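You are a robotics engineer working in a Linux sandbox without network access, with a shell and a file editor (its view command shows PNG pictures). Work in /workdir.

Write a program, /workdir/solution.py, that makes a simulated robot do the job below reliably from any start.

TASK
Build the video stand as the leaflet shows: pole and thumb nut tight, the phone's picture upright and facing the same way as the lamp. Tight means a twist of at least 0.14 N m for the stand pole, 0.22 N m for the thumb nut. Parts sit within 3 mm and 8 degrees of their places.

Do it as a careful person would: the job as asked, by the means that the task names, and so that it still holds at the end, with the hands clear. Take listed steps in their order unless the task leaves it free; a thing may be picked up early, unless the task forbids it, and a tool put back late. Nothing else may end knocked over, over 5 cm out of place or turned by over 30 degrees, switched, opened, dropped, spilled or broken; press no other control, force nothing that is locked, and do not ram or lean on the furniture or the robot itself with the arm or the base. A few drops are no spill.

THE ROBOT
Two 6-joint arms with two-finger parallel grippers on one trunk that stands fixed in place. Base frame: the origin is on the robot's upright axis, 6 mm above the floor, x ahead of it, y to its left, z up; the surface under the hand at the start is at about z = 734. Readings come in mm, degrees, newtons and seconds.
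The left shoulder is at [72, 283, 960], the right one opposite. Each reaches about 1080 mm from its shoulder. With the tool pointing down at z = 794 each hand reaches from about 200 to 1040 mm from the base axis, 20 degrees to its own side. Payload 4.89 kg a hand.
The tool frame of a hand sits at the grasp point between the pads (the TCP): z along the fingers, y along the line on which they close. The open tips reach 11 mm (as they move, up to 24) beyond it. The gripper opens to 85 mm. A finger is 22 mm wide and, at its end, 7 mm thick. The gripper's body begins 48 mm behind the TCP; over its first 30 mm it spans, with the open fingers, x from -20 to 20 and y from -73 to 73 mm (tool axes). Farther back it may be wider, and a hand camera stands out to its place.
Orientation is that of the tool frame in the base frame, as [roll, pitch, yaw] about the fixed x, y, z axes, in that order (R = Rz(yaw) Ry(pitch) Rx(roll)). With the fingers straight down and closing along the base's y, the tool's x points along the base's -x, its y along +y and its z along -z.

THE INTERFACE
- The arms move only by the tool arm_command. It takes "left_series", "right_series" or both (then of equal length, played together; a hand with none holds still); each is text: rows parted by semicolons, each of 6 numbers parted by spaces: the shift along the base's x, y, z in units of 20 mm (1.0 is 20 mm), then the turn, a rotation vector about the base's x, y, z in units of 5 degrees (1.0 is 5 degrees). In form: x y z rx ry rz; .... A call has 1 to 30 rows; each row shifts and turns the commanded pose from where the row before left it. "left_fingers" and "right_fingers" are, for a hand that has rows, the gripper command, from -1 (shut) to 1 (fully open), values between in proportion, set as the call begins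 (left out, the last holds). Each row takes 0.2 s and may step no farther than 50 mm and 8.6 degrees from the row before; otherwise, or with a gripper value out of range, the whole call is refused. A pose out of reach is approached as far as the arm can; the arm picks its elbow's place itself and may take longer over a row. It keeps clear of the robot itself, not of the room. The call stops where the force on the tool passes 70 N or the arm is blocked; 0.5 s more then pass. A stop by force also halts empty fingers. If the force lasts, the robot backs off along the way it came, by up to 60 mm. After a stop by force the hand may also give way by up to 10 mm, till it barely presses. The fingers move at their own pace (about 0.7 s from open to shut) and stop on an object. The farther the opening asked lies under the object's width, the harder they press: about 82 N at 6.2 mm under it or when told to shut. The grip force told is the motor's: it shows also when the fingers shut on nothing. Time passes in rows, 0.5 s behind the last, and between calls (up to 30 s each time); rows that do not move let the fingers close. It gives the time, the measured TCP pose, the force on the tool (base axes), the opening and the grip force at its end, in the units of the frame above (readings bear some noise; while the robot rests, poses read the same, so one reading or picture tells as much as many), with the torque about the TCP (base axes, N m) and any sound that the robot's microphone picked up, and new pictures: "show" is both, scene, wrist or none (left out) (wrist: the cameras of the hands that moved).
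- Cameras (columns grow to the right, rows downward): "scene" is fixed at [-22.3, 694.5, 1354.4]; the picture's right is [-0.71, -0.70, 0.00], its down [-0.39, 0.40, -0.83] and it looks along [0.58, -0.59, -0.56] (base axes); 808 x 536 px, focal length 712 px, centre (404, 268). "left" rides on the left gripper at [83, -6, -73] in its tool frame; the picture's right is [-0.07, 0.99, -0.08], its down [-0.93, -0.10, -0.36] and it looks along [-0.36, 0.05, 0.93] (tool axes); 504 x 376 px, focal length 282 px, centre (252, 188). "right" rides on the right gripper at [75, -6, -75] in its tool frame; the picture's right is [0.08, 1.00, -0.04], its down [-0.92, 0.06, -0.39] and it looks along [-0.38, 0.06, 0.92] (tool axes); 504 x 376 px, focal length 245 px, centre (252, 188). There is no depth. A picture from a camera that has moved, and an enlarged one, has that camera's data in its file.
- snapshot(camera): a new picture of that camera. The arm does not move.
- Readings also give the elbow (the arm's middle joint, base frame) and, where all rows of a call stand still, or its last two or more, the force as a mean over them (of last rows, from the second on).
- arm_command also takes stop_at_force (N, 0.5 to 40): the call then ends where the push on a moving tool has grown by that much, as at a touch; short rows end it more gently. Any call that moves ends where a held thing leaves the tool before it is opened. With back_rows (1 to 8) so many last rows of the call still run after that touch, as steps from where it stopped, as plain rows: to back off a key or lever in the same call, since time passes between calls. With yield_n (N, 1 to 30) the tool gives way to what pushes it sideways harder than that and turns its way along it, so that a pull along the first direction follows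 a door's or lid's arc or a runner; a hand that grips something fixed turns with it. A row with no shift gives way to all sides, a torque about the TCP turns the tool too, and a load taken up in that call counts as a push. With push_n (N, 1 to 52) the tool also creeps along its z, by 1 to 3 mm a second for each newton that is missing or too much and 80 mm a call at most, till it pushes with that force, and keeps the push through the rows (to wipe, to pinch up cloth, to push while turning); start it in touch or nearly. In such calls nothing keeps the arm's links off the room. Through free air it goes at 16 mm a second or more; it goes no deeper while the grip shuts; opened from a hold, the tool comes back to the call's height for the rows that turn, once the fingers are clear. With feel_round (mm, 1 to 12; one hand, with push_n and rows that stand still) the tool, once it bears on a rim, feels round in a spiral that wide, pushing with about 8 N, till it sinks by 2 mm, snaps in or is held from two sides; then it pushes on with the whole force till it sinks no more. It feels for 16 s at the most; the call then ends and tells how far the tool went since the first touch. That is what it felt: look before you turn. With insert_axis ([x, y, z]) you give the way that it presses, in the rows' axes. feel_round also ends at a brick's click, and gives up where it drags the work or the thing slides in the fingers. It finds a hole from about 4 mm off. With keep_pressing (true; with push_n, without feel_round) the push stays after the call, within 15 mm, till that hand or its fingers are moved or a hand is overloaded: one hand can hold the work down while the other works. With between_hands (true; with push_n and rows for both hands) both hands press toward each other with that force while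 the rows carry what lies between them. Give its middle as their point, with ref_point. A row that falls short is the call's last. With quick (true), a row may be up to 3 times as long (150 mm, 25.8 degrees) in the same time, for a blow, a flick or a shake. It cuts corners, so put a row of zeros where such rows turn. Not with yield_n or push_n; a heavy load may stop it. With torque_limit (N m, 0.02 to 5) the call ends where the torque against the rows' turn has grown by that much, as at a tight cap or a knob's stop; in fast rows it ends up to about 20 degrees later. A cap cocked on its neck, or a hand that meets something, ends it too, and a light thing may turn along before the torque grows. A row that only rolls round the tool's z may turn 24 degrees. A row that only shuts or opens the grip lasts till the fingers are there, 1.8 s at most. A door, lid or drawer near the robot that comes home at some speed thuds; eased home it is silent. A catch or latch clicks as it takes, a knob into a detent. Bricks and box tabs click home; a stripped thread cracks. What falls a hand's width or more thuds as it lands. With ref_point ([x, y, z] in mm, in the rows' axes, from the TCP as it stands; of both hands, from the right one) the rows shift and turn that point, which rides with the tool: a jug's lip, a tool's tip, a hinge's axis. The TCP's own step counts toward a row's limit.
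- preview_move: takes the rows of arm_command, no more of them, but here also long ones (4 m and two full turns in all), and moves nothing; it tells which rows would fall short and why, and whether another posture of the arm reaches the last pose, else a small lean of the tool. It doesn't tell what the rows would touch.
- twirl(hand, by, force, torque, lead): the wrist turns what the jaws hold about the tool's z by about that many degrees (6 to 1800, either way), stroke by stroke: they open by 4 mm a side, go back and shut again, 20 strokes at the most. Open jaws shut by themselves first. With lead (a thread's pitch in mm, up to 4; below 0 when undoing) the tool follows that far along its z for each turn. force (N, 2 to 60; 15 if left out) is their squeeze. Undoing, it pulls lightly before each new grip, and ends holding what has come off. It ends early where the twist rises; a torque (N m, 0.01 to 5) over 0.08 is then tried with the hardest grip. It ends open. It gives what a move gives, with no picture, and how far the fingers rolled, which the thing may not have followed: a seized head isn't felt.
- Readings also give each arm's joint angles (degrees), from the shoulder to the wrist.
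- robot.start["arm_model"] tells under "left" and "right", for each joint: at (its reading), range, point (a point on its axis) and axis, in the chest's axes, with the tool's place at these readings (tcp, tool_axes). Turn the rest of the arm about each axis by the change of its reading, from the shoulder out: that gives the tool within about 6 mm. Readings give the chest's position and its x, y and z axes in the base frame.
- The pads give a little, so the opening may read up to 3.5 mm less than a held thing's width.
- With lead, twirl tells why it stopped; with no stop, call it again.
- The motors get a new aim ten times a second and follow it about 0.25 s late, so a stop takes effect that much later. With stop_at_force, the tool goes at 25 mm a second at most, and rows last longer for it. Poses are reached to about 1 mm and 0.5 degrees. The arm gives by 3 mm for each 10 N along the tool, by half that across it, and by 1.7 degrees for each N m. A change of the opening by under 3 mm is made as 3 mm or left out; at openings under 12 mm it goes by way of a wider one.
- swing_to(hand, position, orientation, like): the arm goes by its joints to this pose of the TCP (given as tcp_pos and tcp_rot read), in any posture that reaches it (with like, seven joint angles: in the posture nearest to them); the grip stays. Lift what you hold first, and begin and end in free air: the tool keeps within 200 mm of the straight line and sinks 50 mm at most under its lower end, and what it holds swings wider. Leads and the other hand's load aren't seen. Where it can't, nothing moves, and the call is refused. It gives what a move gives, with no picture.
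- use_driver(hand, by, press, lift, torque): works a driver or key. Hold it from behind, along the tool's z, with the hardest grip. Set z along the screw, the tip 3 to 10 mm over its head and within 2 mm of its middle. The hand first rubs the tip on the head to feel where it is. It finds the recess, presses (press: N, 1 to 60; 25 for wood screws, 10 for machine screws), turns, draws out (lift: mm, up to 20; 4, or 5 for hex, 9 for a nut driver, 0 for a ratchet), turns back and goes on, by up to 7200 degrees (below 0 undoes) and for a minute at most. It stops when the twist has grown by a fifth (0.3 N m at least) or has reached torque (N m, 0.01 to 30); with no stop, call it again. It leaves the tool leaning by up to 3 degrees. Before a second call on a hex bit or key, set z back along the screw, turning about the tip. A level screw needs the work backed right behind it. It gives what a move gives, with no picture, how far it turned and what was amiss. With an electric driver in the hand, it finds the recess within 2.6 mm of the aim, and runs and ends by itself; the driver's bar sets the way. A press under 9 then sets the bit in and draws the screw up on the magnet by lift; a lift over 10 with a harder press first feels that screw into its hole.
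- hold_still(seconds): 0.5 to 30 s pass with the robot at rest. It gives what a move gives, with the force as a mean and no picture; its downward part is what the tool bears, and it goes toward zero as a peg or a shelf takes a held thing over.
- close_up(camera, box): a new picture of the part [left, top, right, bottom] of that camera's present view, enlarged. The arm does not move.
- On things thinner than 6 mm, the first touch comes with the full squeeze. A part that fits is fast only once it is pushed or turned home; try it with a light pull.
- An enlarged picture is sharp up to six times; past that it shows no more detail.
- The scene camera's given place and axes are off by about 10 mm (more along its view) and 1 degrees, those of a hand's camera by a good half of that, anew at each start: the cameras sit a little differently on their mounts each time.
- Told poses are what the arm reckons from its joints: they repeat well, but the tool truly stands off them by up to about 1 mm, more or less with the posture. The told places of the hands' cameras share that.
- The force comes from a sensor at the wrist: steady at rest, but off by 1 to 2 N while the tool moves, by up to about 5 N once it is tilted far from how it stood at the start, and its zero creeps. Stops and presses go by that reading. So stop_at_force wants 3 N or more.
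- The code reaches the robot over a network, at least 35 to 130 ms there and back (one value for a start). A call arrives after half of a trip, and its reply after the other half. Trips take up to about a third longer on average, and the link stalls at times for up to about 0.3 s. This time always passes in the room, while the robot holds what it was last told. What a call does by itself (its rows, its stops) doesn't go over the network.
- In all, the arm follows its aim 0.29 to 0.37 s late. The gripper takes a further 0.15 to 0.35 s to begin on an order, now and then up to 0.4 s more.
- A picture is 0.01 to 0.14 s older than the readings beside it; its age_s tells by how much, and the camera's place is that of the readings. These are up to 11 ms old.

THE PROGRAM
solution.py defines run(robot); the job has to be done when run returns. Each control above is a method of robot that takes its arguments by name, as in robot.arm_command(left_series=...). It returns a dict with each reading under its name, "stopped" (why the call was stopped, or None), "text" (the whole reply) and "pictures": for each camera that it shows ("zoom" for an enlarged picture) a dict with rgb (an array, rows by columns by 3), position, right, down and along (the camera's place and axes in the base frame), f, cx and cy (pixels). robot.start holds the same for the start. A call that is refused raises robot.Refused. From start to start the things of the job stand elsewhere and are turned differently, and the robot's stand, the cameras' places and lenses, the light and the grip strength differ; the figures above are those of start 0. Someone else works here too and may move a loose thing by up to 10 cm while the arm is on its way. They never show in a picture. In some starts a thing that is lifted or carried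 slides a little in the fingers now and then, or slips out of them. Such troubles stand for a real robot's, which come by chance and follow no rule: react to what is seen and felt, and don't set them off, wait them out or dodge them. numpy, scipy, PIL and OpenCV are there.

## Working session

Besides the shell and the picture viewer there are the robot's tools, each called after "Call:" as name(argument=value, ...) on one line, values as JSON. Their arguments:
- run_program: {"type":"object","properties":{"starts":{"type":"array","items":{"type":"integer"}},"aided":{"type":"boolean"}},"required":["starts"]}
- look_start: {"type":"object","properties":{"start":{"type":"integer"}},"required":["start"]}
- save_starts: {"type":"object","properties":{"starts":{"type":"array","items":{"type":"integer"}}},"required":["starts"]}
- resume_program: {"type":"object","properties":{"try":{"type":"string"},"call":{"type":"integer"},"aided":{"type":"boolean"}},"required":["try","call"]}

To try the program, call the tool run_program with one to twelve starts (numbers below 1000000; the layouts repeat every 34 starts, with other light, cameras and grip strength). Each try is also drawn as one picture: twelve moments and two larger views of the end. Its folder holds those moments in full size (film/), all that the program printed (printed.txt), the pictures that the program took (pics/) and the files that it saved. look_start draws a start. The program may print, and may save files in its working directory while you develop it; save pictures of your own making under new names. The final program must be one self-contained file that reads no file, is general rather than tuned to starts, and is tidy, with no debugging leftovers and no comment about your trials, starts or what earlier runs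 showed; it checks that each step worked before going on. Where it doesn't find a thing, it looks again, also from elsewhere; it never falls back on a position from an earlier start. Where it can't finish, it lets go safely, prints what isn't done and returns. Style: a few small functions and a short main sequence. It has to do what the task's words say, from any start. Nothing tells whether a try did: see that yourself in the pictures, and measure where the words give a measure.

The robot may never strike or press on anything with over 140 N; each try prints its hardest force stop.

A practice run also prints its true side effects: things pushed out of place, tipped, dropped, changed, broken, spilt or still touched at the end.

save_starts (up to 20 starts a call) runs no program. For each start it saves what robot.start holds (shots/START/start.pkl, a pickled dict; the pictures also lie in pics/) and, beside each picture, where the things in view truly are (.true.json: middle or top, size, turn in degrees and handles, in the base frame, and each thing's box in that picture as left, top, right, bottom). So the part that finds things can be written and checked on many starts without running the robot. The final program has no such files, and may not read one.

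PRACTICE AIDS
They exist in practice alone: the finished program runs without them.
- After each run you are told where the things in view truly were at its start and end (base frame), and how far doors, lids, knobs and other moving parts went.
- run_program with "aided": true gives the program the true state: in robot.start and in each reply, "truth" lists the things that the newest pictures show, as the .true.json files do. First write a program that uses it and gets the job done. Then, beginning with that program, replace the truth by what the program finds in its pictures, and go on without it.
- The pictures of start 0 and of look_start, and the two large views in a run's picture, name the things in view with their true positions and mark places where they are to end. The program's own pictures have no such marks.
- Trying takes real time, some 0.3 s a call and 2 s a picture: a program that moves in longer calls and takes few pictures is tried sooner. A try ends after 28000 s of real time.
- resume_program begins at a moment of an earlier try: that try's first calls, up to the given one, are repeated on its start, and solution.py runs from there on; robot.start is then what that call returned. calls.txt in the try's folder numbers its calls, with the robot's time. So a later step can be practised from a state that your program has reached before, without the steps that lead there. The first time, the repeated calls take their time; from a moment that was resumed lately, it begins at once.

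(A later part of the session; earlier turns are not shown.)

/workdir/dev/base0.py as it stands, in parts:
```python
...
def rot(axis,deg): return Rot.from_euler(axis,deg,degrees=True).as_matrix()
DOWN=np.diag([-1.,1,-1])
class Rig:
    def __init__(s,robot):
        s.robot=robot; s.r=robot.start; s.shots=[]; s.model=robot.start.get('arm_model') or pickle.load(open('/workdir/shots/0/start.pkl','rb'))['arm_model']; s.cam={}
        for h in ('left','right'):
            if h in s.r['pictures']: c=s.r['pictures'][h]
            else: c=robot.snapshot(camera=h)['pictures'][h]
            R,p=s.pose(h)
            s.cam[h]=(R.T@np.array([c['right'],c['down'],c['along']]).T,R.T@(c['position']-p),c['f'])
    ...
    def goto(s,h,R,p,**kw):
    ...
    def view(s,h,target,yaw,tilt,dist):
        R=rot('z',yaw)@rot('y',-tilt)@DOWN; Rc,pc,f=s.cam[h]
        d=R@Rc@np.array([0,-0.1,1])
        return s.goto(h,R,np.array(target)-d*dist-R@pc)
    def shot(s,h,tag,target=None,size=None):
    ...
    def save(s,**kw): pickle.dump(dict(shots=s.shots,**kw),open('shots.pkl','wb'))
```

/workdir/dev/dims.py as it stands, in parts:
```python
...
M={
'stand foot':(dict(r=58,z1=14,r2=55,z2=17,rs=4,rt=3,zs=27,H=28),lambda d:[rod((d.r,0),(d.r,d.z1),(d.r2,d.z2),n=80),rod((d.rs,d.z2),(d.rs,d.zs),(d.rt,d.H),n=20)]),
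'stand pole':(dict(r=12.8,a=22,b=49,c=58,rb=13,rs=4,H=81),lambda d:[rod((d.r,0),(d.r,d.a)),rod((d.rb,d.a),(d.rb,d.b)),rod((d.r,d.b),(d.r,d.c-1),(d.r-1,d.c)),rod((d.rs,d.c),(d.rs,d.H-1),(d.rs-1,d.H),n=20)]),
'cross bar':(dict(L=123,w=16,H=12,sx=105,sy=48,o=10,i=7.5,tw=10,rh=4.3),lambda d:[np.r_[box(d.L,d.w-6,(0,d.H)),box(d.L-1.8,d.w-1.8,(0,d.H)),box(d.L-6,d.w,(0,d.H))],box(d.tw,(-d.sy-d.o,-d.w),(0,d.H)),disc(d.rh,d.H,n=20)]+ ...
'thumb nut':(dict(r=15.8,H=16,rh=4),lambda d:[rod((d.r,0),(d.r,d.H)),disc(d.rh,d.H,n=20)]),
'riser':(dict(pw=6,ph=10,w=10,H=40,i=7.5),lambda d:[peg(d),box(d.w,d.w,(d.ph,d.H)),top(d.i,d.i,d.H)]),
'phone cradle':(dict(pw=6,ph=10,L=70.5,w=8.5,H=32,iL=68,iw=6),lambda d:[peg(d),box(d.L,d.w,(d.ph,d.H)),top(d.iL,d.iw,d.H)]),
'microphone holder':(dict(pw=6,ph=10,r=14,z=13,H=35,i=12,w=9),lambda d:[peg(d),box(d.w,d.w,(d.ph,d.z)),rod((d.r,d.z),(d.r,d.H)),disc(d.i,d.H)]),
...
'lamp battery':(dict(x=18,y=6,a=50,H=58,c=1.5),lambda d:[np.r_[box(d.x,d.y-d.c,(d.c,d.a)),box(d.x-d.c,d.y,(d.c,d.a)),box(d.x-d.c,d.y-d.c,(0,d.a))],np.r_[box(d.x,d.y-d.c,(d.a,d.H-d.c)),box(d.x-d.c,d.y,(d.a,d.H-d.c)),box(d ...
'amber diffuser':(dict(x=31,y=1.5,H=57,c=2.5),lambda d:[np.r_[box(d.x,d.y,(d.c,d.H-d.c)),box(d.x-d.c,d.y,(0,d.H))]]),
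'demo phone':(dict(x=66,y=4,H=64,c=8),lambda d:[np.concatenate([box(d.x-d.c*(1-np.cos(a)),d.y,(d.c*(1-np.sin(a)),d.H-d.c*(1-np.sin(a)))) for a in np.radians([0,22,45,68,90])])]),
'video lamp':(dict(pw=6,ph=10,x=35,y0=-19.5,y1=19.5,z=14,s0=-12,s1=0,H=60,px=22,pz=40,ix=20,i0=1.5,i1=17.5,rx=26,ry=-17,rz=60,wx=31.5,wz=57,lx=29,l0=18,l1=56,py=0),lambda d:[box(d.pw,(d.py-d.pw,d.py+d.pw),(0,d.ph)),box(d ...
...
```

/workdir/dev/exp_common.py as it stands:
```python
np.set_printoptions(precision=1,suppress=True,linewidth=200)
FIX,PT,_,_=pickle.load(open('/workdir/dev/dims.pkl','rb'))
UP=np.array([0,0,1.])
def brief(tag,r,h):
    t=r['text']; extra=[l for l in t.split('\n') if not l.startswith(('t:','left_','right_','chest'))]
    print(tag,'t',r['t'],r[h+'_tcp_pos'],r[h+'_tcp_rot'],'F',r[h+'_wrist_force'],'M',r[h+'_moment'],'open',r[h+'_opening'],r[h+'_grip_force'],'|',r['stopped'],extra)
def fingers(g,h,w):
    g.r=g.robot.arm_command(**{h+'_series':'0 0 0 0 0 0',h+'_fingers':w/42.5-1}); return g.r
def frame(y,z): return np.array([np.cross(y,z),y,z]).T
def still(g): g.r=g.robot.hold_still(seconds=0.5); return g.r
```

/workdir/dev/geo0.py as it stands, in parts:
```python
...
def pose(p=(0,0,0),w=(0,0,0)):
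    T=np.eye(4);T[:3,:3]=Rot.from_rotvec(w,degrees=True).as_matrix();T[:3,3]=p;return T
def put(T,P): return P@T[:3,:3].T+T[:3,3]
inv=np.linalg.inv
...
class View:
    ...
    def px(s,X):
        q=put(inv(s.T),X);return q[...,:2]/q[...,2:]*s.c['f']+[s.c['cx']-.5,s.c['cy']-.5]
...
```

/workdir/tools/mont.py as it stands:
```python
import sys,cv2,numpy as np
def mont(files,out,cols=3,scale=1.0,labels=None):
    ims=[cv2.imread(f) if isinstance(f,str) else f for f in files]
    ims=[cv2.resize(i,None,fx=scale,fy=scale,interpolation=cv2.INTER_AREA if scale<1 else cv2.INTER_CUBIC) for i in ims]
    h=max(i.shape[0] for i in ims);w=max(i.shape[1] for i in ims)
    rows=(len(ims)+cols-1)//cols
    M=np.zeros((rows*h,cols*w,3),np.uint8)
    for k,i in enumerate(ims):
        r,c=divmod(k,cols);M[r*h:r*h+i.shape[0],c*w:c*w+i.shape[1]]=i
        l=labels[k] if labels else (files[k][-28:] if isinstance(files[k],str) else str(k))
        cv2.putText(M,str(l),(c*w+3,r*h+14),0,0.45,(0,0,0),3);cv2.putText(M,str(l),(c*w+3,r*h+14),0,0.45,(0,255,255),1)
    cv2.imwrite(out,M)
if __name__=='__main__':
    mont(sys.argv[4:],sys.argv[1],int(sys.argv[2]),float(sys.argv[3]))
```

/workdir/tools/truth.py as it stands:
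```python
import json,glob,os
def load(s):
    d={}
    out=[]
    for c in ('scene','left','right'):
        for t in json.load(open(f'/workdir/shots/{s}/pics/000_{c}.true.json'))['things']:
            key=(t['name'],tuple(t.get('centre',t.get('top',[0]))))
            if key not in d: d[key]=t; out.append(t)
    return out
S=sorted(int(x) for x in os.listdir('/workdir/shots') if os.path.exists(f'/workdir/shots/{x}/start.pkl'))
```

View /workdir/view/a.png

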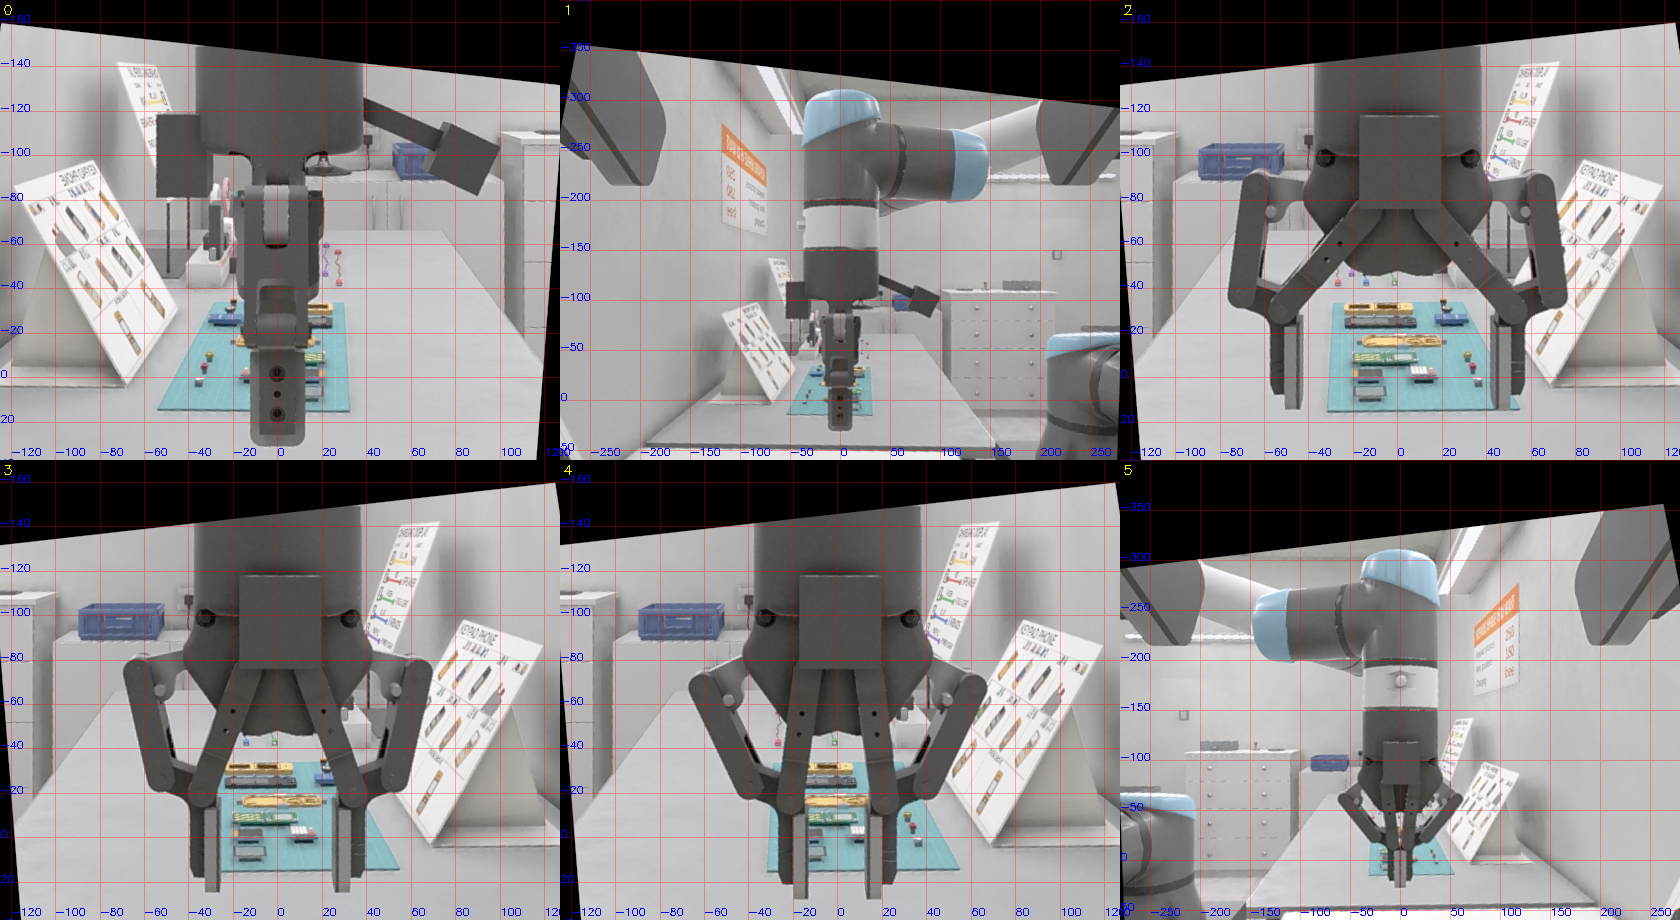

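View /workdir/view/b.png

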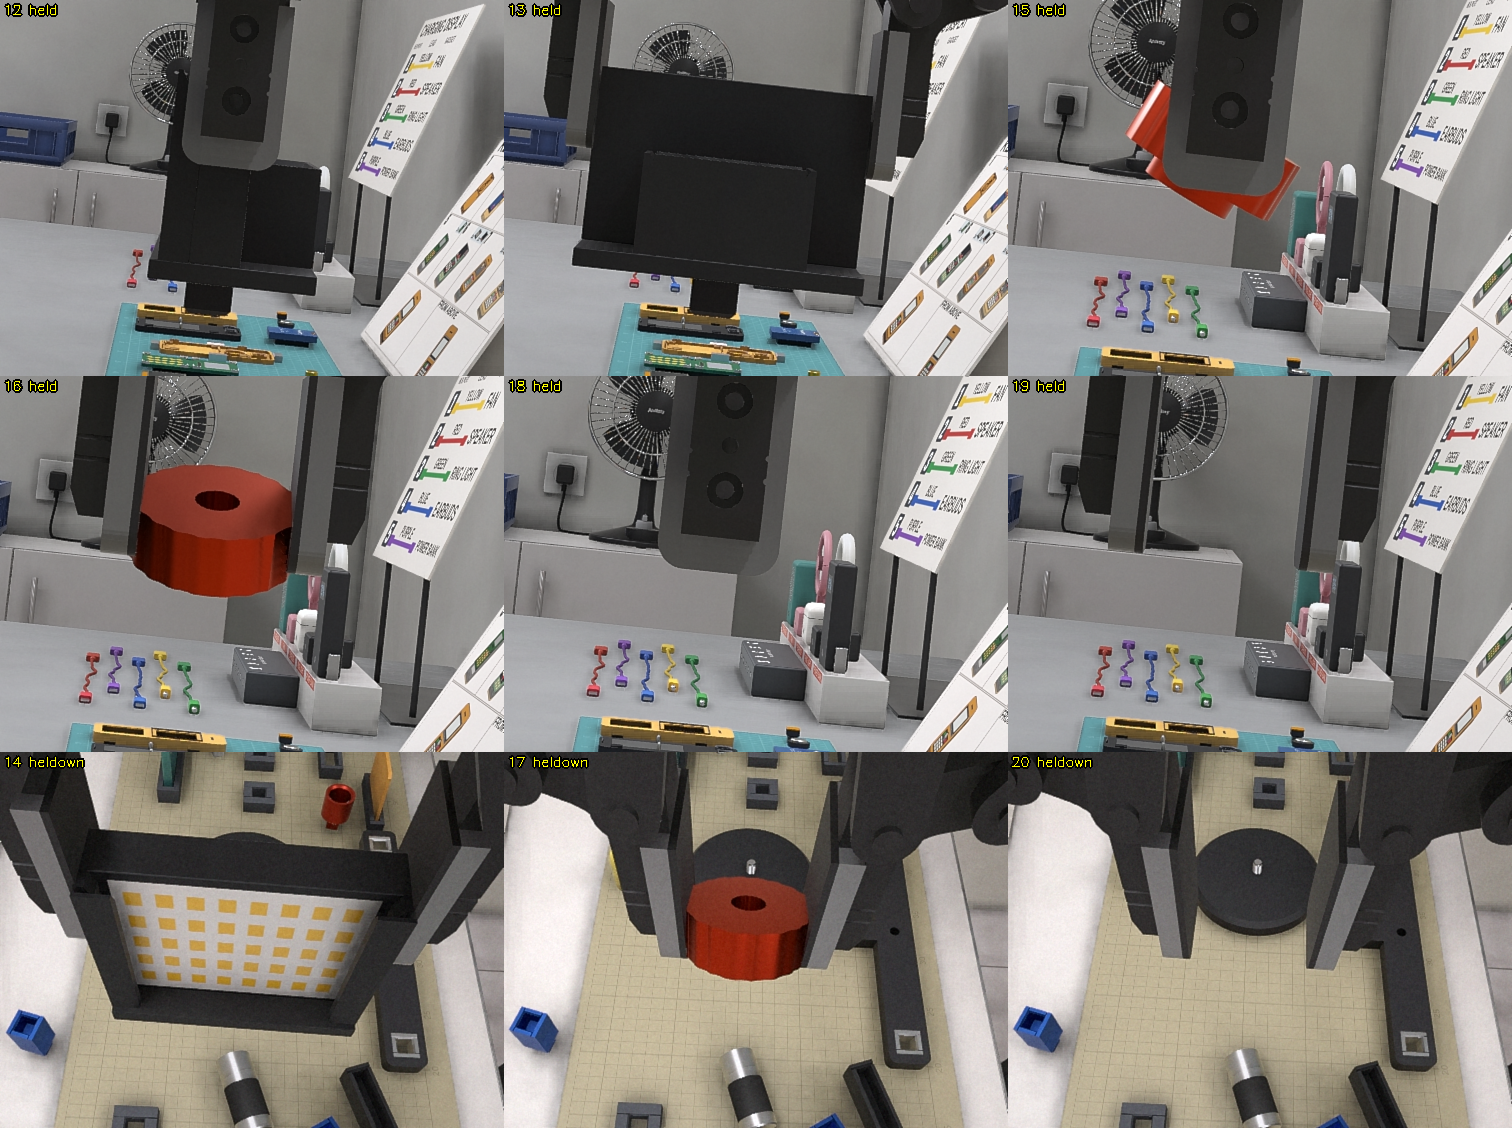

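```bash
cd /workdir; cat > tools/leaf.py <<'E'
import sys;sys.path.insert(0,'/workdir/dev')
from geo0 import *
from truth import *
def rect(v,L,s):
    T=pose(L['centre'],(0,0,L['yaw']))@pose((0,-96.5,-131.5),(62,0,0))
    a,b=np.meshgrid(np.arange(-230,230,s),np.arange(310,-15,-s));u=v.px(put(T,np.stack([a,b,0*a],-1))).astype(np.float32)
    return cv2.remap(v.im,u[...,0],u[...,1],1)[...,::-1].astype(np.uint8).copy()
ims=[];lab=[]
for s in S:
    T={t['name']:t for t in load(s)}
    print(s,np.array([T['cross bar']['size'][0]/246,T['stand foot']['size'][0]/116,T['phone cradle']['size'][0]/140.8,T['demo phone']['size'][0]/132,T['stand pole']['size'][2]/81]),(T['demo phone']['yaw']-T['amber diffuser']['yaw'])%360,end='; ')
    if 'video stand leaflet' not in T: continue
    c=pickle.load(open(f'/workdir/shots/{s}/start.pkl','rb'))['pictures']['scene'];c['hand']='scene'
    ims.append(rect(View(c,{'scene':np.eye(4)}),T['video stand leaflet'],1.6));lab.append(s)
c=json.load(open('/workdir/runs/003_start0/pics/003_right.json'));c['rgb']=cv2.imread('/workdir/runs/003_start0/pics/003_right.png')[...,::-1];c['hand']='s'
ims.append(rect(View(c,{'s':np.eye(4)}),[t for t in load(0) if 'leaflet' in t['name']][0],1.6));lab.append('w')
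mont(ims,'/workdir/view/a.png',6,1,lab)
E
cd tools; python3 leaf.py
```

```text
0 [0.98 0.98 0.98 0.98 0.98] 180.0; 1 [0.96 0.96 0.96 0.96 0.96] 180.0; 2 [0.96 0.97 0.97 0.96 0.96] 180.0; 3 [1.   1.   0.99 1.   1.  ] 180.0; 4 [0.98 0.98 0.98 0.98 0.98] 180.0; 5 [0.99 0.99 0.99 0.99 0.99] 180.0; 6 [0.96 0.97 0.97 0.96 0.96] 180.0; 7 [0.94 0.94 0.94 0.94 0.94] 180.0; 8 [1. 1. 1. 1. 1.] 180.0; 9 [0.96 0.97 0.97 0.96 0.96] 181.0; 10 [0.94 0.94 0.94 0.94 0.94] 180.0; 11 [0.96 0.97 0.97 0.96 0.96] 180.0; 12 [0.96 0.97 0.97 0.96 0.96] 180.0; 13 [0.96 0.97 0.97 0.96 0.96] 180.0; 14 [0.93 0.93 0.93 0.93 0.93] 180.0; 15 [0.99 0.99 0.99 0.99 0.99] 180.0; 16 [1.   0.99 0.99 0.99 1.  ] 194.0; 17 [0.96 0.97 0.97 0.96 0.96] 190.0; 18 [0.98 0.97 0.97 0.98 0.98] 180.0; 19 [0.99 0.99 0.99 0.99 0.99] 184.0; 20 [0.93 0.92 0.93 0.92 0.93] 180.0; 21 [0.99 0.98 0.99 0.98 0.99] 180.0; 22 [0.93 0.93 0.94 0.93 0.94] 175.0; 23 [0.98 0.98 0.98 0.98 0.99] 180.0; 24 [0.93 0.93 0.93 0.93 0.93] 183.0; 25 [0.94 0.94 0.94 0.94 0.94] 180.0; 26 [0.92 0.92 0.92 0.92 0.93] 180.0; 27 [0.93 0.93 0.93 0.93 0.93] 178.0; 28 [0.95 0.95 0.94 0.95 0.95] 173.0; 29 [1. 1. 1. 1. 1.] 180.0; 30 [0.95 0.95 0.95 0.95 0.95] 182.0; 31 [0.99 0.99 0.99 0.99 1.  ] 180.0; 33 [1. 1. 1. 1. 1.] 186.0; 34 [0.98 0.98 0.98 0.98 0.98] 180.0; 35 [0.96 0.96 0.96 0.96 0.96] 180.0; 68 [0.98 0.98 0.98 0.98 0.98] 180.0; 69 [0.96 0.96 0.96 0.96 0.96] 180.0; 102 [0.98 0.98 0.98 0.98 0.98] 180.0; 103 [0.96 0.96 0.96 0.96 0.96] 180.0; 
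```

View /workdir/view/a.png

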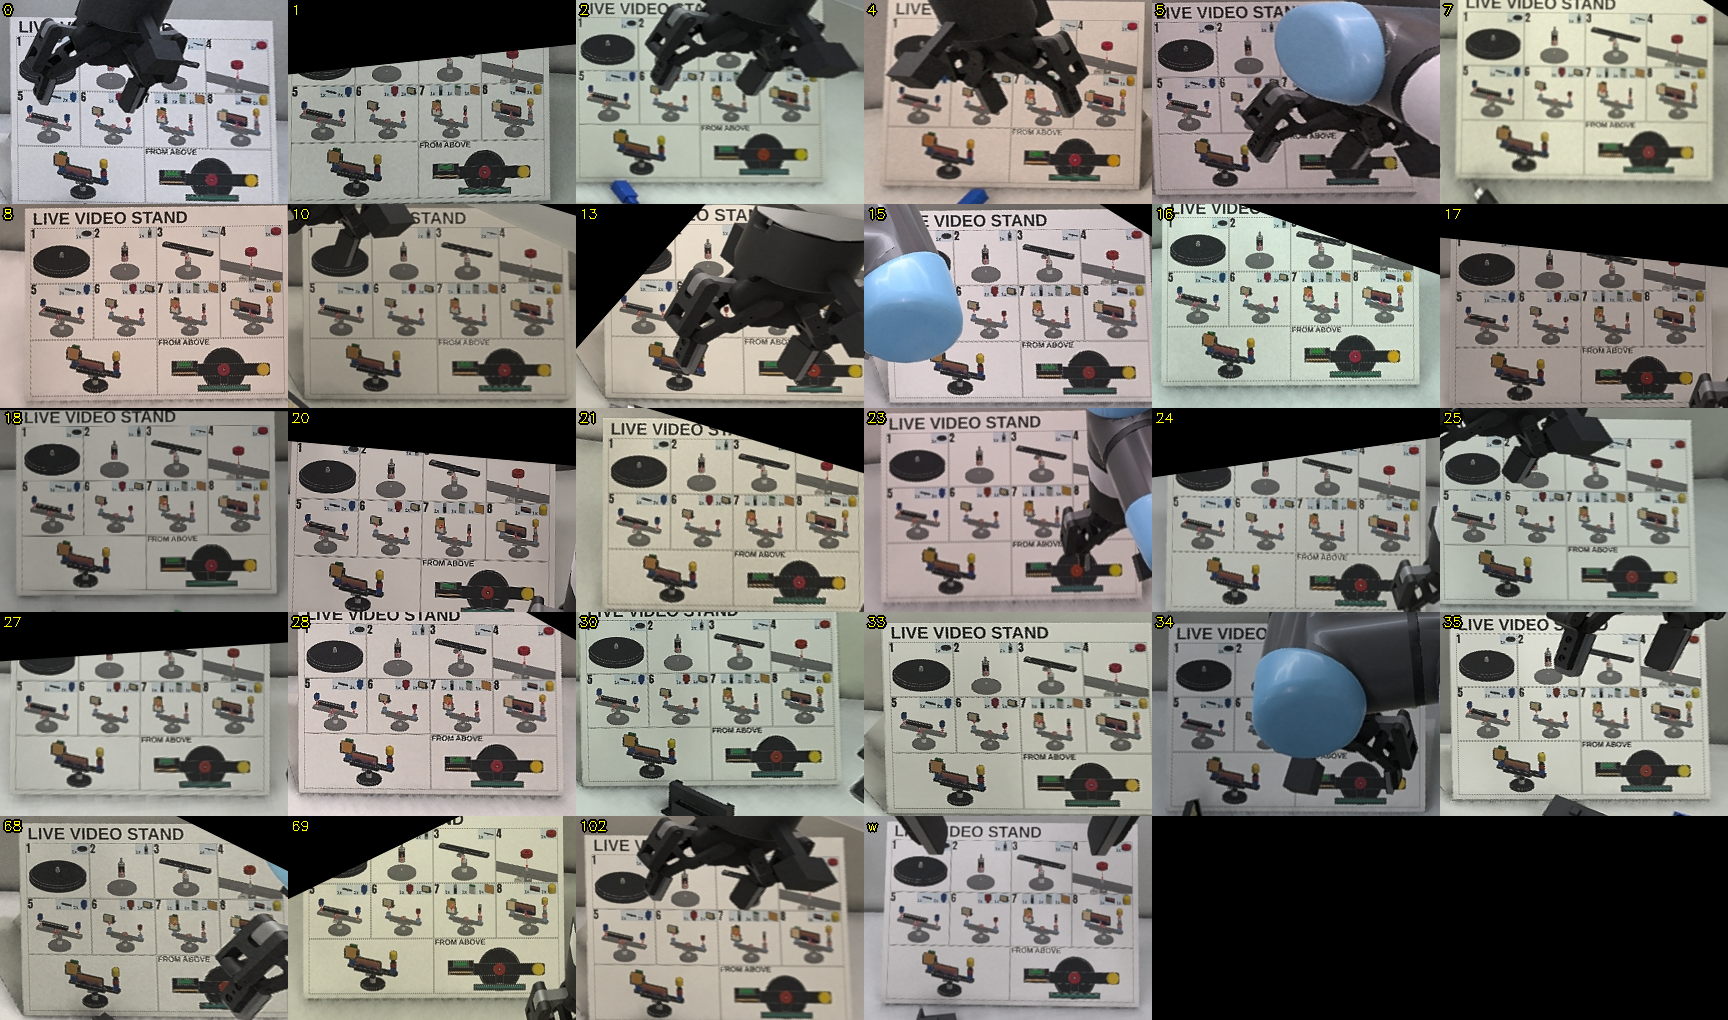

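```bash
cd /workdir; cat >> dev/exp_common.py <<'E'
def shift(g,h,d,n=1,w=(0,0,0),pad=0,tag=None,**kw):
    row=' '.join('%.5f'%v for v in np.r_[np.array(d)/20,np.array(w)/5]/n)
    g.r=g.robot.arm_command(**{h+'_series':';'.join([row]*n+['0 0 0 0 0 0']*pad)},**kw)
    if tag: brief(tag,g.r,h)
    return g.r
def tru(g,*names):
    r=g.robot.snapshot(camera='right')
    print('   TRUE',[(t['name'],t['centre'],t.get('yaw'),t.get('tilt'),t.get('foot_top_z')) for t in r['truth'] if t['name'] in names])
E
sed -i "s/('t:','left_','right_','chest')/('t:','left_','right_','chest','left joints allow','right joints allow')/" dev/exp_common.py
cat dev/base0.py dev/exp_common.py - > solution.py <<'E'
def run(robot):
    g=Rig(robot); L='left'
    F=PT['stand foot'][:3,3].copy(); F[2]=744.3
    g.view('right',F+[0,0,60],90,45,520)
    T=PT['stand pole']; a=T[:3,2]; c=T[:3,3]+a*36
    s=np.sqrt(.5); z=-a*s-UP*s; x=-a*s+UP*s; R=frame(np.cross(z,x),z)
    p=c-z*17-x*2
    g.goto(L,R,p+UP*100); fingers(g,L,40); g.goto(L,R,p); brief('grip',fingers(g,L,0),L)
    g.goto(L,R,p+UP*120); brief('up',still(g),L)
    Q=rot('z',90)@Rot.from_rotvec(np.cross(a,UP)*np.pi/2).as_matrix(); R2=Q@R; spot=np.array([480,60,744.3]); p2=spot+Q@(p-T[:3,3])
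    g.goto(L,R2,p2+UP*100); g.goto(L,R2,p2+UP*6); shift(g,L,(0,0,-9),6,stop_at_force=3,tag='down')
    fingers(g,L,45); g.goto(L,R2,p2+UP*100)
    p=spot+UP*(36+14)
    g.goto(L,DOWN,p+UP*80); g.goto(L,DOWN,p); brief('grip',fingers(g,L,0),L); g.goto(L,DOWN,p+UP*80)
    p=F+UP*(50+28+4)
    g.goto(L,DOWN,p+UP*40); g.goto(L,DOWN,p); brief('hover',still(g),L); g.shot('right','w',F+[0,0,50],120)
    for i in range(8): shift(g,L,(0,0,-1),1,pad=2,tag='step')
    g.shot('right','w',F+[0,0,50],120); tru(g,'stand foot','stand pole')
    for i in range(4):
        t0=time.time()
        g.r=robot.twirl(hand=L,by=1080,lead=1.25,force=20,torque=0.25); brief('twirl',g.r,L); print(time.time()-t0,[k for k in g.r if not k.startswith(('left_','right_'))]); tru(g,'stand foot','stand pole'); g.shot('right','w',F+[0,0,50],120)
    g.save()
E
```

```text
(no output)
```

Call:
run_program(starts=[8], aided=true)

```text
start 8: the program ran to its end; ended at 82 s after 43 calls; force stops 0; side effects: none; picture: runs/008_start8/film.png
truly, at the start (base frame, mm): stand foot middle [447.0, -88.0, 758.0], turned -173.0 degrees; cross bar middle [341.0, -38.0, 750.0], turned 92.0 degrees; riser middle [384.0, 149.0, 764.0], turned 34.0 degrees; riser middle [599.0, 81.0, 752.0], turned -13.0 degrees; phone cradle middle [335.0, 160.0, 760.0], turned 111.0 degrees; demo phone middle [532.0, -263.0, 776.0], turned 92.0 degrees; video lamp middle [532.0, 223.0, 774.0], turned 168.0 degrees; amber diffuser middle [327.0, -207.0, 773.0], turned -88.0 degrees; lamp battery middle [492.0, -282.0, 773.0], turned -69.0 degrees; microphone holder middle [366.0, -177.0, 762.0], turned -9.0 degrees; microphone middle [479.0, -390.0, 765.0], turned -14.0 degrees; windscreen middle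 [552.0, -84.0, 763.0]; stand pole middle [434.0, 126.0, 757.0], turned 20.0 degrees; thumb nut middle [325.0, 303.0, 743.0], turned 111.0 degrees; video stand leaflet middle [765.0, 1.0, 865.0], turned -83.0 degrees; beige work board middle [430.0, -35.0, 745.0], turned -88.0 degrees
truly, at the end (base frame, mm): stand foot middle [447.0, -88.0, 758.0], turned -173.0 degrees; cross bar middle [341.0, -38.0, 750.0], turned 92.0 degrees; riser middle [390.0, 156.0, 754.0], turned 39.0 degrees; riser middle [599.0, 81.0, 752.0], turned -13.0 degrees; phone cradle middle [335.0, 160.0, 760.0], turned 111.0 degrees; demo phone middle [532.0, -263.0, 776.0], turned 92.0 degrees; video lamp middle [532.0, 223.0, 774.0], turned 168.0 degrees; amber diffuser middle [327.0, -207.0, 773.0], turned -88.0 degrees; lamp battery middle [492.0, -282.0, 773.0], turned -69.0 degrees; microphone holder middle [366.0, -177.0, 762.0], turned -9.0 degrees; microphone middle [479.0, -390.0, 765.0], turned -14.0 degrees; windscreen middle [552.0, -84.0, 763.0]; stand pole middle [540.0, -147.0, 757.0], turned -127.0 degrees; thumb nut middle [325.0, 303.0, 743.0], turned 111.0 degrees; beige work board middle [430.0, -35.0, 745.0], turned -88.0 degrees; video stand leaflet middle [765.0, 1.0, 865.0], turned -83.0 degrees
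 None []
step t 49.2 [446.8, -88.1, 822.7] [-180.0, 0.4, -180.0] F [-1.3, 1.1, 7.7] M [0.08, 0.03, 0.0] open 25.7 54.4 | None []
step t 50.6 [446.9, -88.2, 822.7] [179.9, 0.3, -180.0] F [-1.8, 1.4, 9.8] M [0.14, 0.05, 0.01] open 25.7 54.5 | None []
step t 52.0 [446.9, -88.2, 822.7] [179.9, 0.4, 180.0] F [-1.5, 1.6, 9.5] M [0.08, 0.06, 0.01] open 25.7 54.5 | None []
   TRUE [('stand foot', [447.0, -88.0, 758.0], -173.0, 0, [744.0, 772.0]), ('stand pole', [443.0, -88.0, 813.0], 31.0, 0, [772.0, 853.0])]
twirl t 74.5 [445.3, -88.6, 819.6] [179.9, 0.1, 170.3] F [0.1, 0.5, -0.3] M [-0.06, -0.02, -0.02] open 0.0 44.1 | the grip shut on nothing ['fingers rolled: 190.0', 'strokes: 2', 'stopped: the grip shut on nothing']
23.479001760482788 ['stopped', 'text', 't', 'chest position', 'chest axes', 'fingers rolled', 'strokes', 'truth', 'pictures']
   TRUE [('stand foot', [447.0, -88.0, 758.0], -173.0, 0, [744.0, 772.0]), ('stand pole', [540.0, -147.0, 757.0], -127.0, 90, [739.0, 776.0])]
twirl t 77.0 [445.2, -88.6, 819.6] [179.9, 0.1, 170.3] F [0.1, 0.4, -0.4] M [-0.05, 0.0, -0.03] open 0.0 43.9 | the jaws are shut, and hold nothing ['fingers rolled: 0.0', 'strokes: 0', 'stopped: the jaws are shut, and hold nothing']
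1.686783790588379 ['stopped', 'text', 't', 'chest position', 'chest axes', 'fingers rolled', 'strokes', 'truth', 'pictures']
   TRUE [('stand foot', [447.0, -88.0, 758.0], -173.0, 0, [744.0, 772.0]), ('stand pole', [540.0, -147.0, 757.0], -127.0, 90, [739.0, 776.0])]
twirl t 79.5 [445.3, -88.6, 819.6] [179.9, 0.1, 170.3] F [0.1, 0.2, 0.1] M [-0.02, -0.01, -0.03] open 0.0 43.9 | the jaws are shut, and hold nothing ['fingers rolled: 0.0', 'strokes: 0', 'stopped: the jaws are shut, and hold nothing']
1.9042043685913086 ['stopped', 'text', 't', 'chest position', 'chest axes', 'fingers rolled', 'strokes', 'truth', 'pictures']
   TRUE [('stand foot', [447.0, -88.0, 758.0], -173.0, 0, [744.0, 772.0]), ('stand pole', [540.0, -147.0, 757.0], -127.0, 90, [739.0, 776.0])]
twirl t 81.9 [445.2, -88.6, 819.6] [179.9, 0.1, 170.3] F [0.1, 0.3, -0.2] M [-0.04, 0.0, -0.02] open 0.0 44.1 | the jaws are shut, and hold nothing ['fingers rolled: 0.0', 'strokes: 0', 'stopped: the jaws are shut, and hold nothing']
1.854140043258667 ['stopped', 'text', 't', 'chest position', 'chest axes', 'fingers rolled', 'strokes', 'truth', 'pictures']
   TRUE [('stand foot', [447.0, -88.0, 758.0], -173.0, 0, [744.0, 772.0]), ('stand pole', [540.0, -147.0, 757.0], -127.0, 90, [739.0, 776.0])]
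```

```bash
cd /workdir/tools; cat > room.py <<'E'
import sys;sys.path.insert(0,'/workdir/dev')
from geo0 import *
from truth import *
ims=[];lab=[]
for s in [2,3,4,7,8,9,12,16,19,22,25,26,27,28,31,33]:
    T={t['name']:t for t in load(s)}
    if 'beige work board' not in T: continue
    B=T['beige work board'];P=pose(B['centre'][:2]+[B['foot_top_z'][0]],(0,0,B['yaw']))
    c=pickle.load(open(f'/workdir/shots/{s}/start.pkl','rb'))['pictures']['scene'];c['hand']='scene';v=View(c,{'scene':np.eye(4)})
    a,b=np.meshgrid(np.arange(-1000,1000,4.5),np.arange(750,-550,-4.5));u=v.px(put(P,np.stack([a,b,0*a],-1))).astype(np.float32)
    im=cv2.remap(v.im,u[...,0],u[...,1],1)[...,::-1].astype(np.uint8).copy()
    for x in range(-800,801,200):
        for y in range(-400,601,200): cv2.circle(im,(int((x+1000)/4.5),int((750-y)/4.5)),1,(0,0,255),-1)
    for y in(420,-420):
        q=put(inv(P),np.array([60,y,0]));cv2.circle(im,(int((q[0]+1000)/4.5),int((750-q[1])/4.5)),5,(0,255,0),-1)
    ims.append(im);lab.append(f"{s} {B['centre'][:2]} {B['yaw']}")
mont(ims,'/workdir/view/a.png',4,1,lab)
import collections
D=collections.defaultdict(list)
for s in S:
    T={t['name']:t for t in load(s)}
    if 'beige work board' not in T: continue
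    B=T['beige work board'];P=pose(B['centre'][:2]+[B['foot_top_z'][0]],(0,0,B['yaw']))
    for t in load(s): D[t['name']].append(put(inv(P),np.array(t['centre']))[:2])
    D['yaw'].append([B['yaw']]*2)
for n in D: print(n,np.min(D[n],0).round(),np.max(D[n],0).round())
E
python3 room.py
```

```text
stand foot [-57.  15.] [78. 69.]
cross bar [ -27. -105.] [ 22. -65.]
riser [-374. -175.] [392. 210.]
phone cradle [-366. -132.] [ -1. 190.]
demo phone [214.  63.] [238.  95.]
video lamp [-394. -177.] [-16. 216.]
amber diffuser [ 155. -117.] [169. -93.]
lamp battery [ -73. -185.] [378. 188.]
microphone holder [-120. -176.] [377. 196.]
microphone [-253. -131.] [402. 107.]
windscreen [  45. -174.] [382. 205.]
stand pole [-415. -183.] [-40. 223.]
thumb nut [-364. -174.] [ 81. 197.]
video stand leaflet [-56. 295.] [ 38. 394.]
beige work board [-0. -0.] [0. 0.]
yaw [-105. -105.] [-77. -77.]
```

View /workdir/view/a.png

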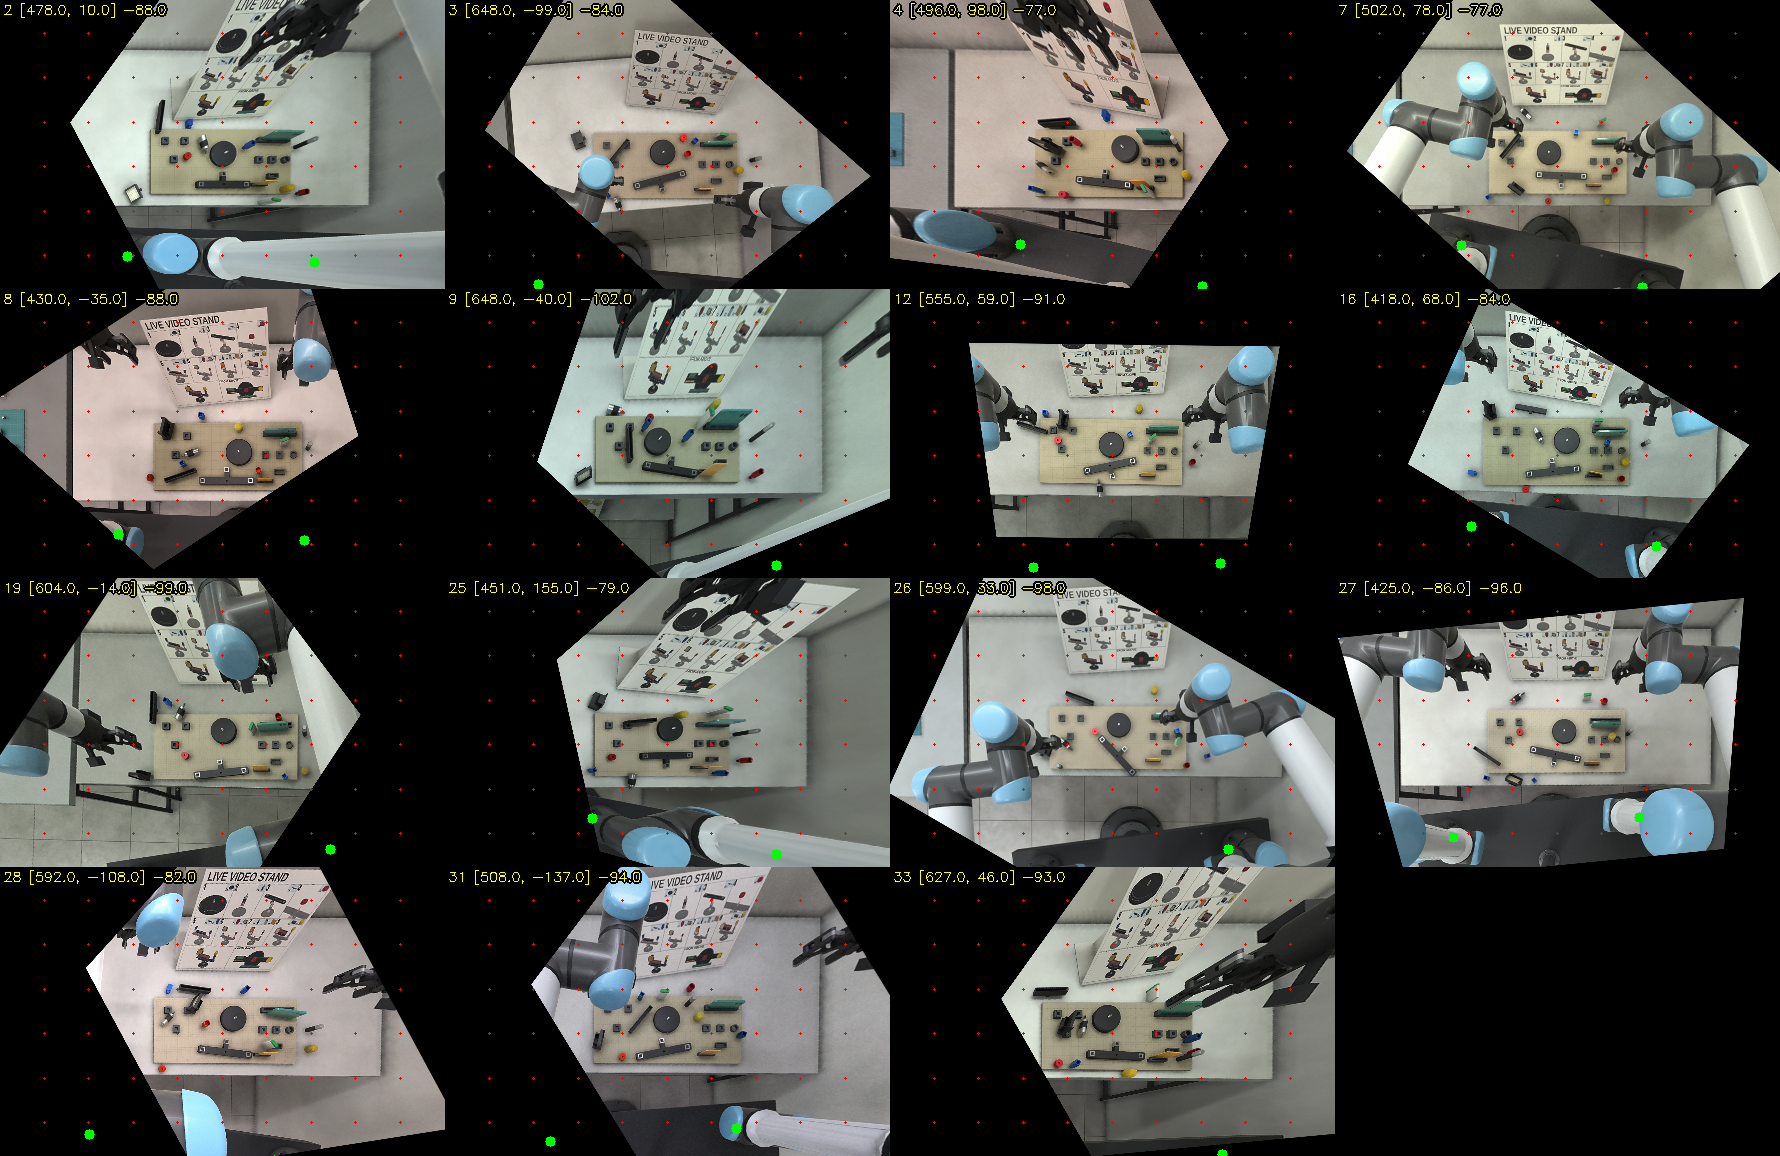

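```bash
cd /workdir; cat dev/base0.py dev/exp_common.py - > solution.py <<'E'
import cv2
SURVEY=[((330,260,1090),0,0),((480,340,1090),-90,0),((620,280,1090),0,10),((640,200,1090),0,-25),((560,60,1090),90,15)]
def run(robot):
    g=Rig(robot); out=[]; t0=time.time()
    g.goto('right',DOWN,np.array([330,-330,1150.]))
    for h,s in (('left',1),('right',-1)):
        for p,yaw,tilt in SURVEY:
            g.goto(h,rot('z',yaw*s)@rot('y',-tilt)@DOWN,np.array(p)*[1.,s,1]); still(g)
            if np.abs(g.err).max()>3: print('short',h,p,g.err,g.r['stopped'])
            P=[robot.close_up(camera=h,box=[x,y,x+252,y+188])['pictures']['zoom'] for y in (0,188) for x in (0,252)]
            c=dict(P[0]); c['rgb']=np.vstack([np.hstack([P[i]['rgb'],P[i+1]['rgb']]) for i in (0,2)]); c['hand']=h; c['tools']={k:g.pose(k) for k in ('left','right')}
            out.append(c)
        g.goto(h,DOWN,np.array([330,330*s,1150.]))
    truth={(t['name'],t['centre'][1]//40 if t['name']=='riser' else 0):t for t in robot.start['truth']}
    for t in robot.snapshot(camera='scene')['truth']:
        if t['name']!='riser': truth[t['name'],0]=t
    st={k:v for k,v in robot.start.items()}
    for c in st['pictures'].values(): c['rgb']=c['rgb'][:1,:1]
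    pickle.dump(dict(shots=out,truth=list(truth.values()),start=st),open('survey.pkl','wb')); print(time.time()-t0)
E
df -h /workdir | tail -1
```

```text
/dev/vda        252G  1.7G   80G   3% /
```

Call:
run_program(starts=[16,21], aided=true)

```text
start 16: the program ran to its end; ended at 50 s after 64 calls; force stops 0; side effects: none; picture: runs/009_start16/film.png
truly, at the start (base frame, mm): stand foot middle [470.0, 27.0, 772.0], turned -163.0 degrees; cross bar middle [348.0, 78.0, 764.0], turned 102.0 degrees; riser middle [285.0, 430.0, 756.0], turned -94.0 degrees; riser middle [476.0, -148.0, 778.0], turned 76.0 degrees; phone cradle middle [590.0, 201.0, 755.0], turned -94.0 degrees; demo phone middle [517.0, -156.0, 790.0], turned 98.0 degrees; video lamp middle [564.0, 377.0, 777.0], turned -164.0 degrees; amber diffuser middle [340.0, -110.0, 786.0], turned -96.0 degrees; lamp battery middle [560.0, -95.0, 787.0], turned -83.0 degrees; microphone holder middle [326.0, -224.0, 775.0], turned 41.0 degrees; microphone middle [493.0, -317.0, 778.0], turned 56.0 degrees; windscreen middle [401.0, -236.0, 776.0]; stand pole middle [474.0, 149.0, 771.0], turned -57.0 degrees; thumb nut middle [237.0, 185.0, 754.0], turned -30.0 degrees; beige work board middle [418.0, 68.0, 759.0], turned -84.0 degrees; video stand leaflet middle [754.0, 96.0, 879.0], turned -94.0 degrees
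truly, at the end (base frame, mm): stand foot middle [470.0, 27.0, 772.0], turned -163.0 degrees; cross bar middle [348.0, 78.0, 764.0], turned 102.0 degrees; riser middle [285.0, 430.0, 756.0], turned -94.0 degrees; riser middle [476.0, -148.0, 778.0], turned 76.0 degrees; phone cradle middle [590.0, 201.0, 755.0], turned -94.0 degrees; demo phone middle [517.0, -156.0, 790.0], turned 98.0 degrees; video lamp middle [564.0, 377.0, 777.0], turned -164.0 degrees; amber diffuser middle [340.0, -110.0, 786.0], turned -96.0 degrees; lamp battery middle [560.0, -95.0, 787.0], turned -83.0 degrees; microphone holder middle [326.0, -224.0, 775.0], turned 41.0 degrees; microphone middle [493.0, -317.0, 778.0], turned 56.0 degrees; windscreen middle [401.0, -236.0, 776.0]; stand pole middle [474.0, 149.0, 771.0], turned -57.0 degrees; thumb nut middle [237.0, 185.0, 754.0], turned -30.0 degrees
38.83995342254639

start 21: the program ran to its end; ended at 50 s after 64 calls; force stops 0; side effects: none; picture: runs/009_start21/film.png
truly, at the start (base frame, mm): stand foot middle [513.0, 40.0, 774.0], turned -113.0 degrees; cross bar middle [397.0, 40.0, 766.0], turned 97.0 degrees; riser middle [661.0, 268.0, 768.0], turned 4.0 degrees; riser middle [438.0, -275.0, 780.0], turned 158.0 degrees; phone cradle middle [623.0, 24.0, 762.0], turned -99.0 degrees; demo phone middle [542.0, -200.0, 791.0], turned 86.0 degrees; video lamp middle [562.0, 262.0, 790.0], turned -112.0 degrees; amber diffuser middle [345.0, -124.0, 788.0], turned -94.0 degrees; lamp battery middle [521.0, -105.0, 789.0], turned -27.0 degrees; microphone holder middle [295.0, 22.0, 765.0], turned -49.0 degrees; microphone middle [510.0, -61.0, 792.0], turned 165.0 degrees; windscreen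 middle [619.0, -251.0, 766.0]; stand pole middle [481.0, 449.0, 761.0], turned 133.0 degrees; thumb nut middle [635.0, 194.0, 759.0], turned -110.0 degrees; beige work board middle [463.0, 34.0, 761.0], turned -94.0 degrees; video stand leaflet middle [808.0, 56.0, 881.0], turned -86.0 degrees
truly, at the end (base frame, mm): stand foot middle [513.0, 40.0, 774.0], turned -113.0 degrees; cross bar middle [397.0, 40.0, 766.0], turned 97.0 degrees; riser middle [661.0, 268.0, 768.0], turned 4.0 degrees; riser middle [438.0, -275.0, 780.0], turned 158.0 degrees; phone cradle middle [623.0, 24.0, 762.0], turned -99.0 degrees; demo phone middle [542.0, -200.0, 791.0], turned 86.0 degrees; video lamp middle [562.0, 262.0, 790.0], turned -112.0 degrees; amber diffuser middle [345.0, -124.0, 788.0], turned -94.0 degrees; lamp battery middle [521.0, -105.0, 789.0], turned -27.0 degrees; microphone holder middle [295.0, 22.0, 765.0], turned -49.0 degrees; microphone middle [510.0, -61.0, 792.0], turned 165.0 degrees; windscreen middle [619.0, -251.0, 766.0]; stand pole middle [481.0, 449.0, 761.0], turned 133.0 degrees; thumb nut middle [635.0, 194.0, 759.0], turned -110.0 degrees
37.889126777648926
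```

```bash
cd /workdir; python3 - <<'E'
import sys,pickle,glob
sys.path.insert(0,'tools')
from mont import mont
A=pickle.load(open(glob.glob('runs/*_start16/survey.pkl')[0],'rb'))['shots'];B=pickle.load(open(glob.glob('runs/*_start21/survey.pkl')[0],'rb'))['shots']
mont([c['rgb'][::-1,::-1,::-1].copy() for c in B[:5]+A[5:]+[A[3],B[8]]],'view/a.png',3,0.6)
E
```

```text
(no output)
```

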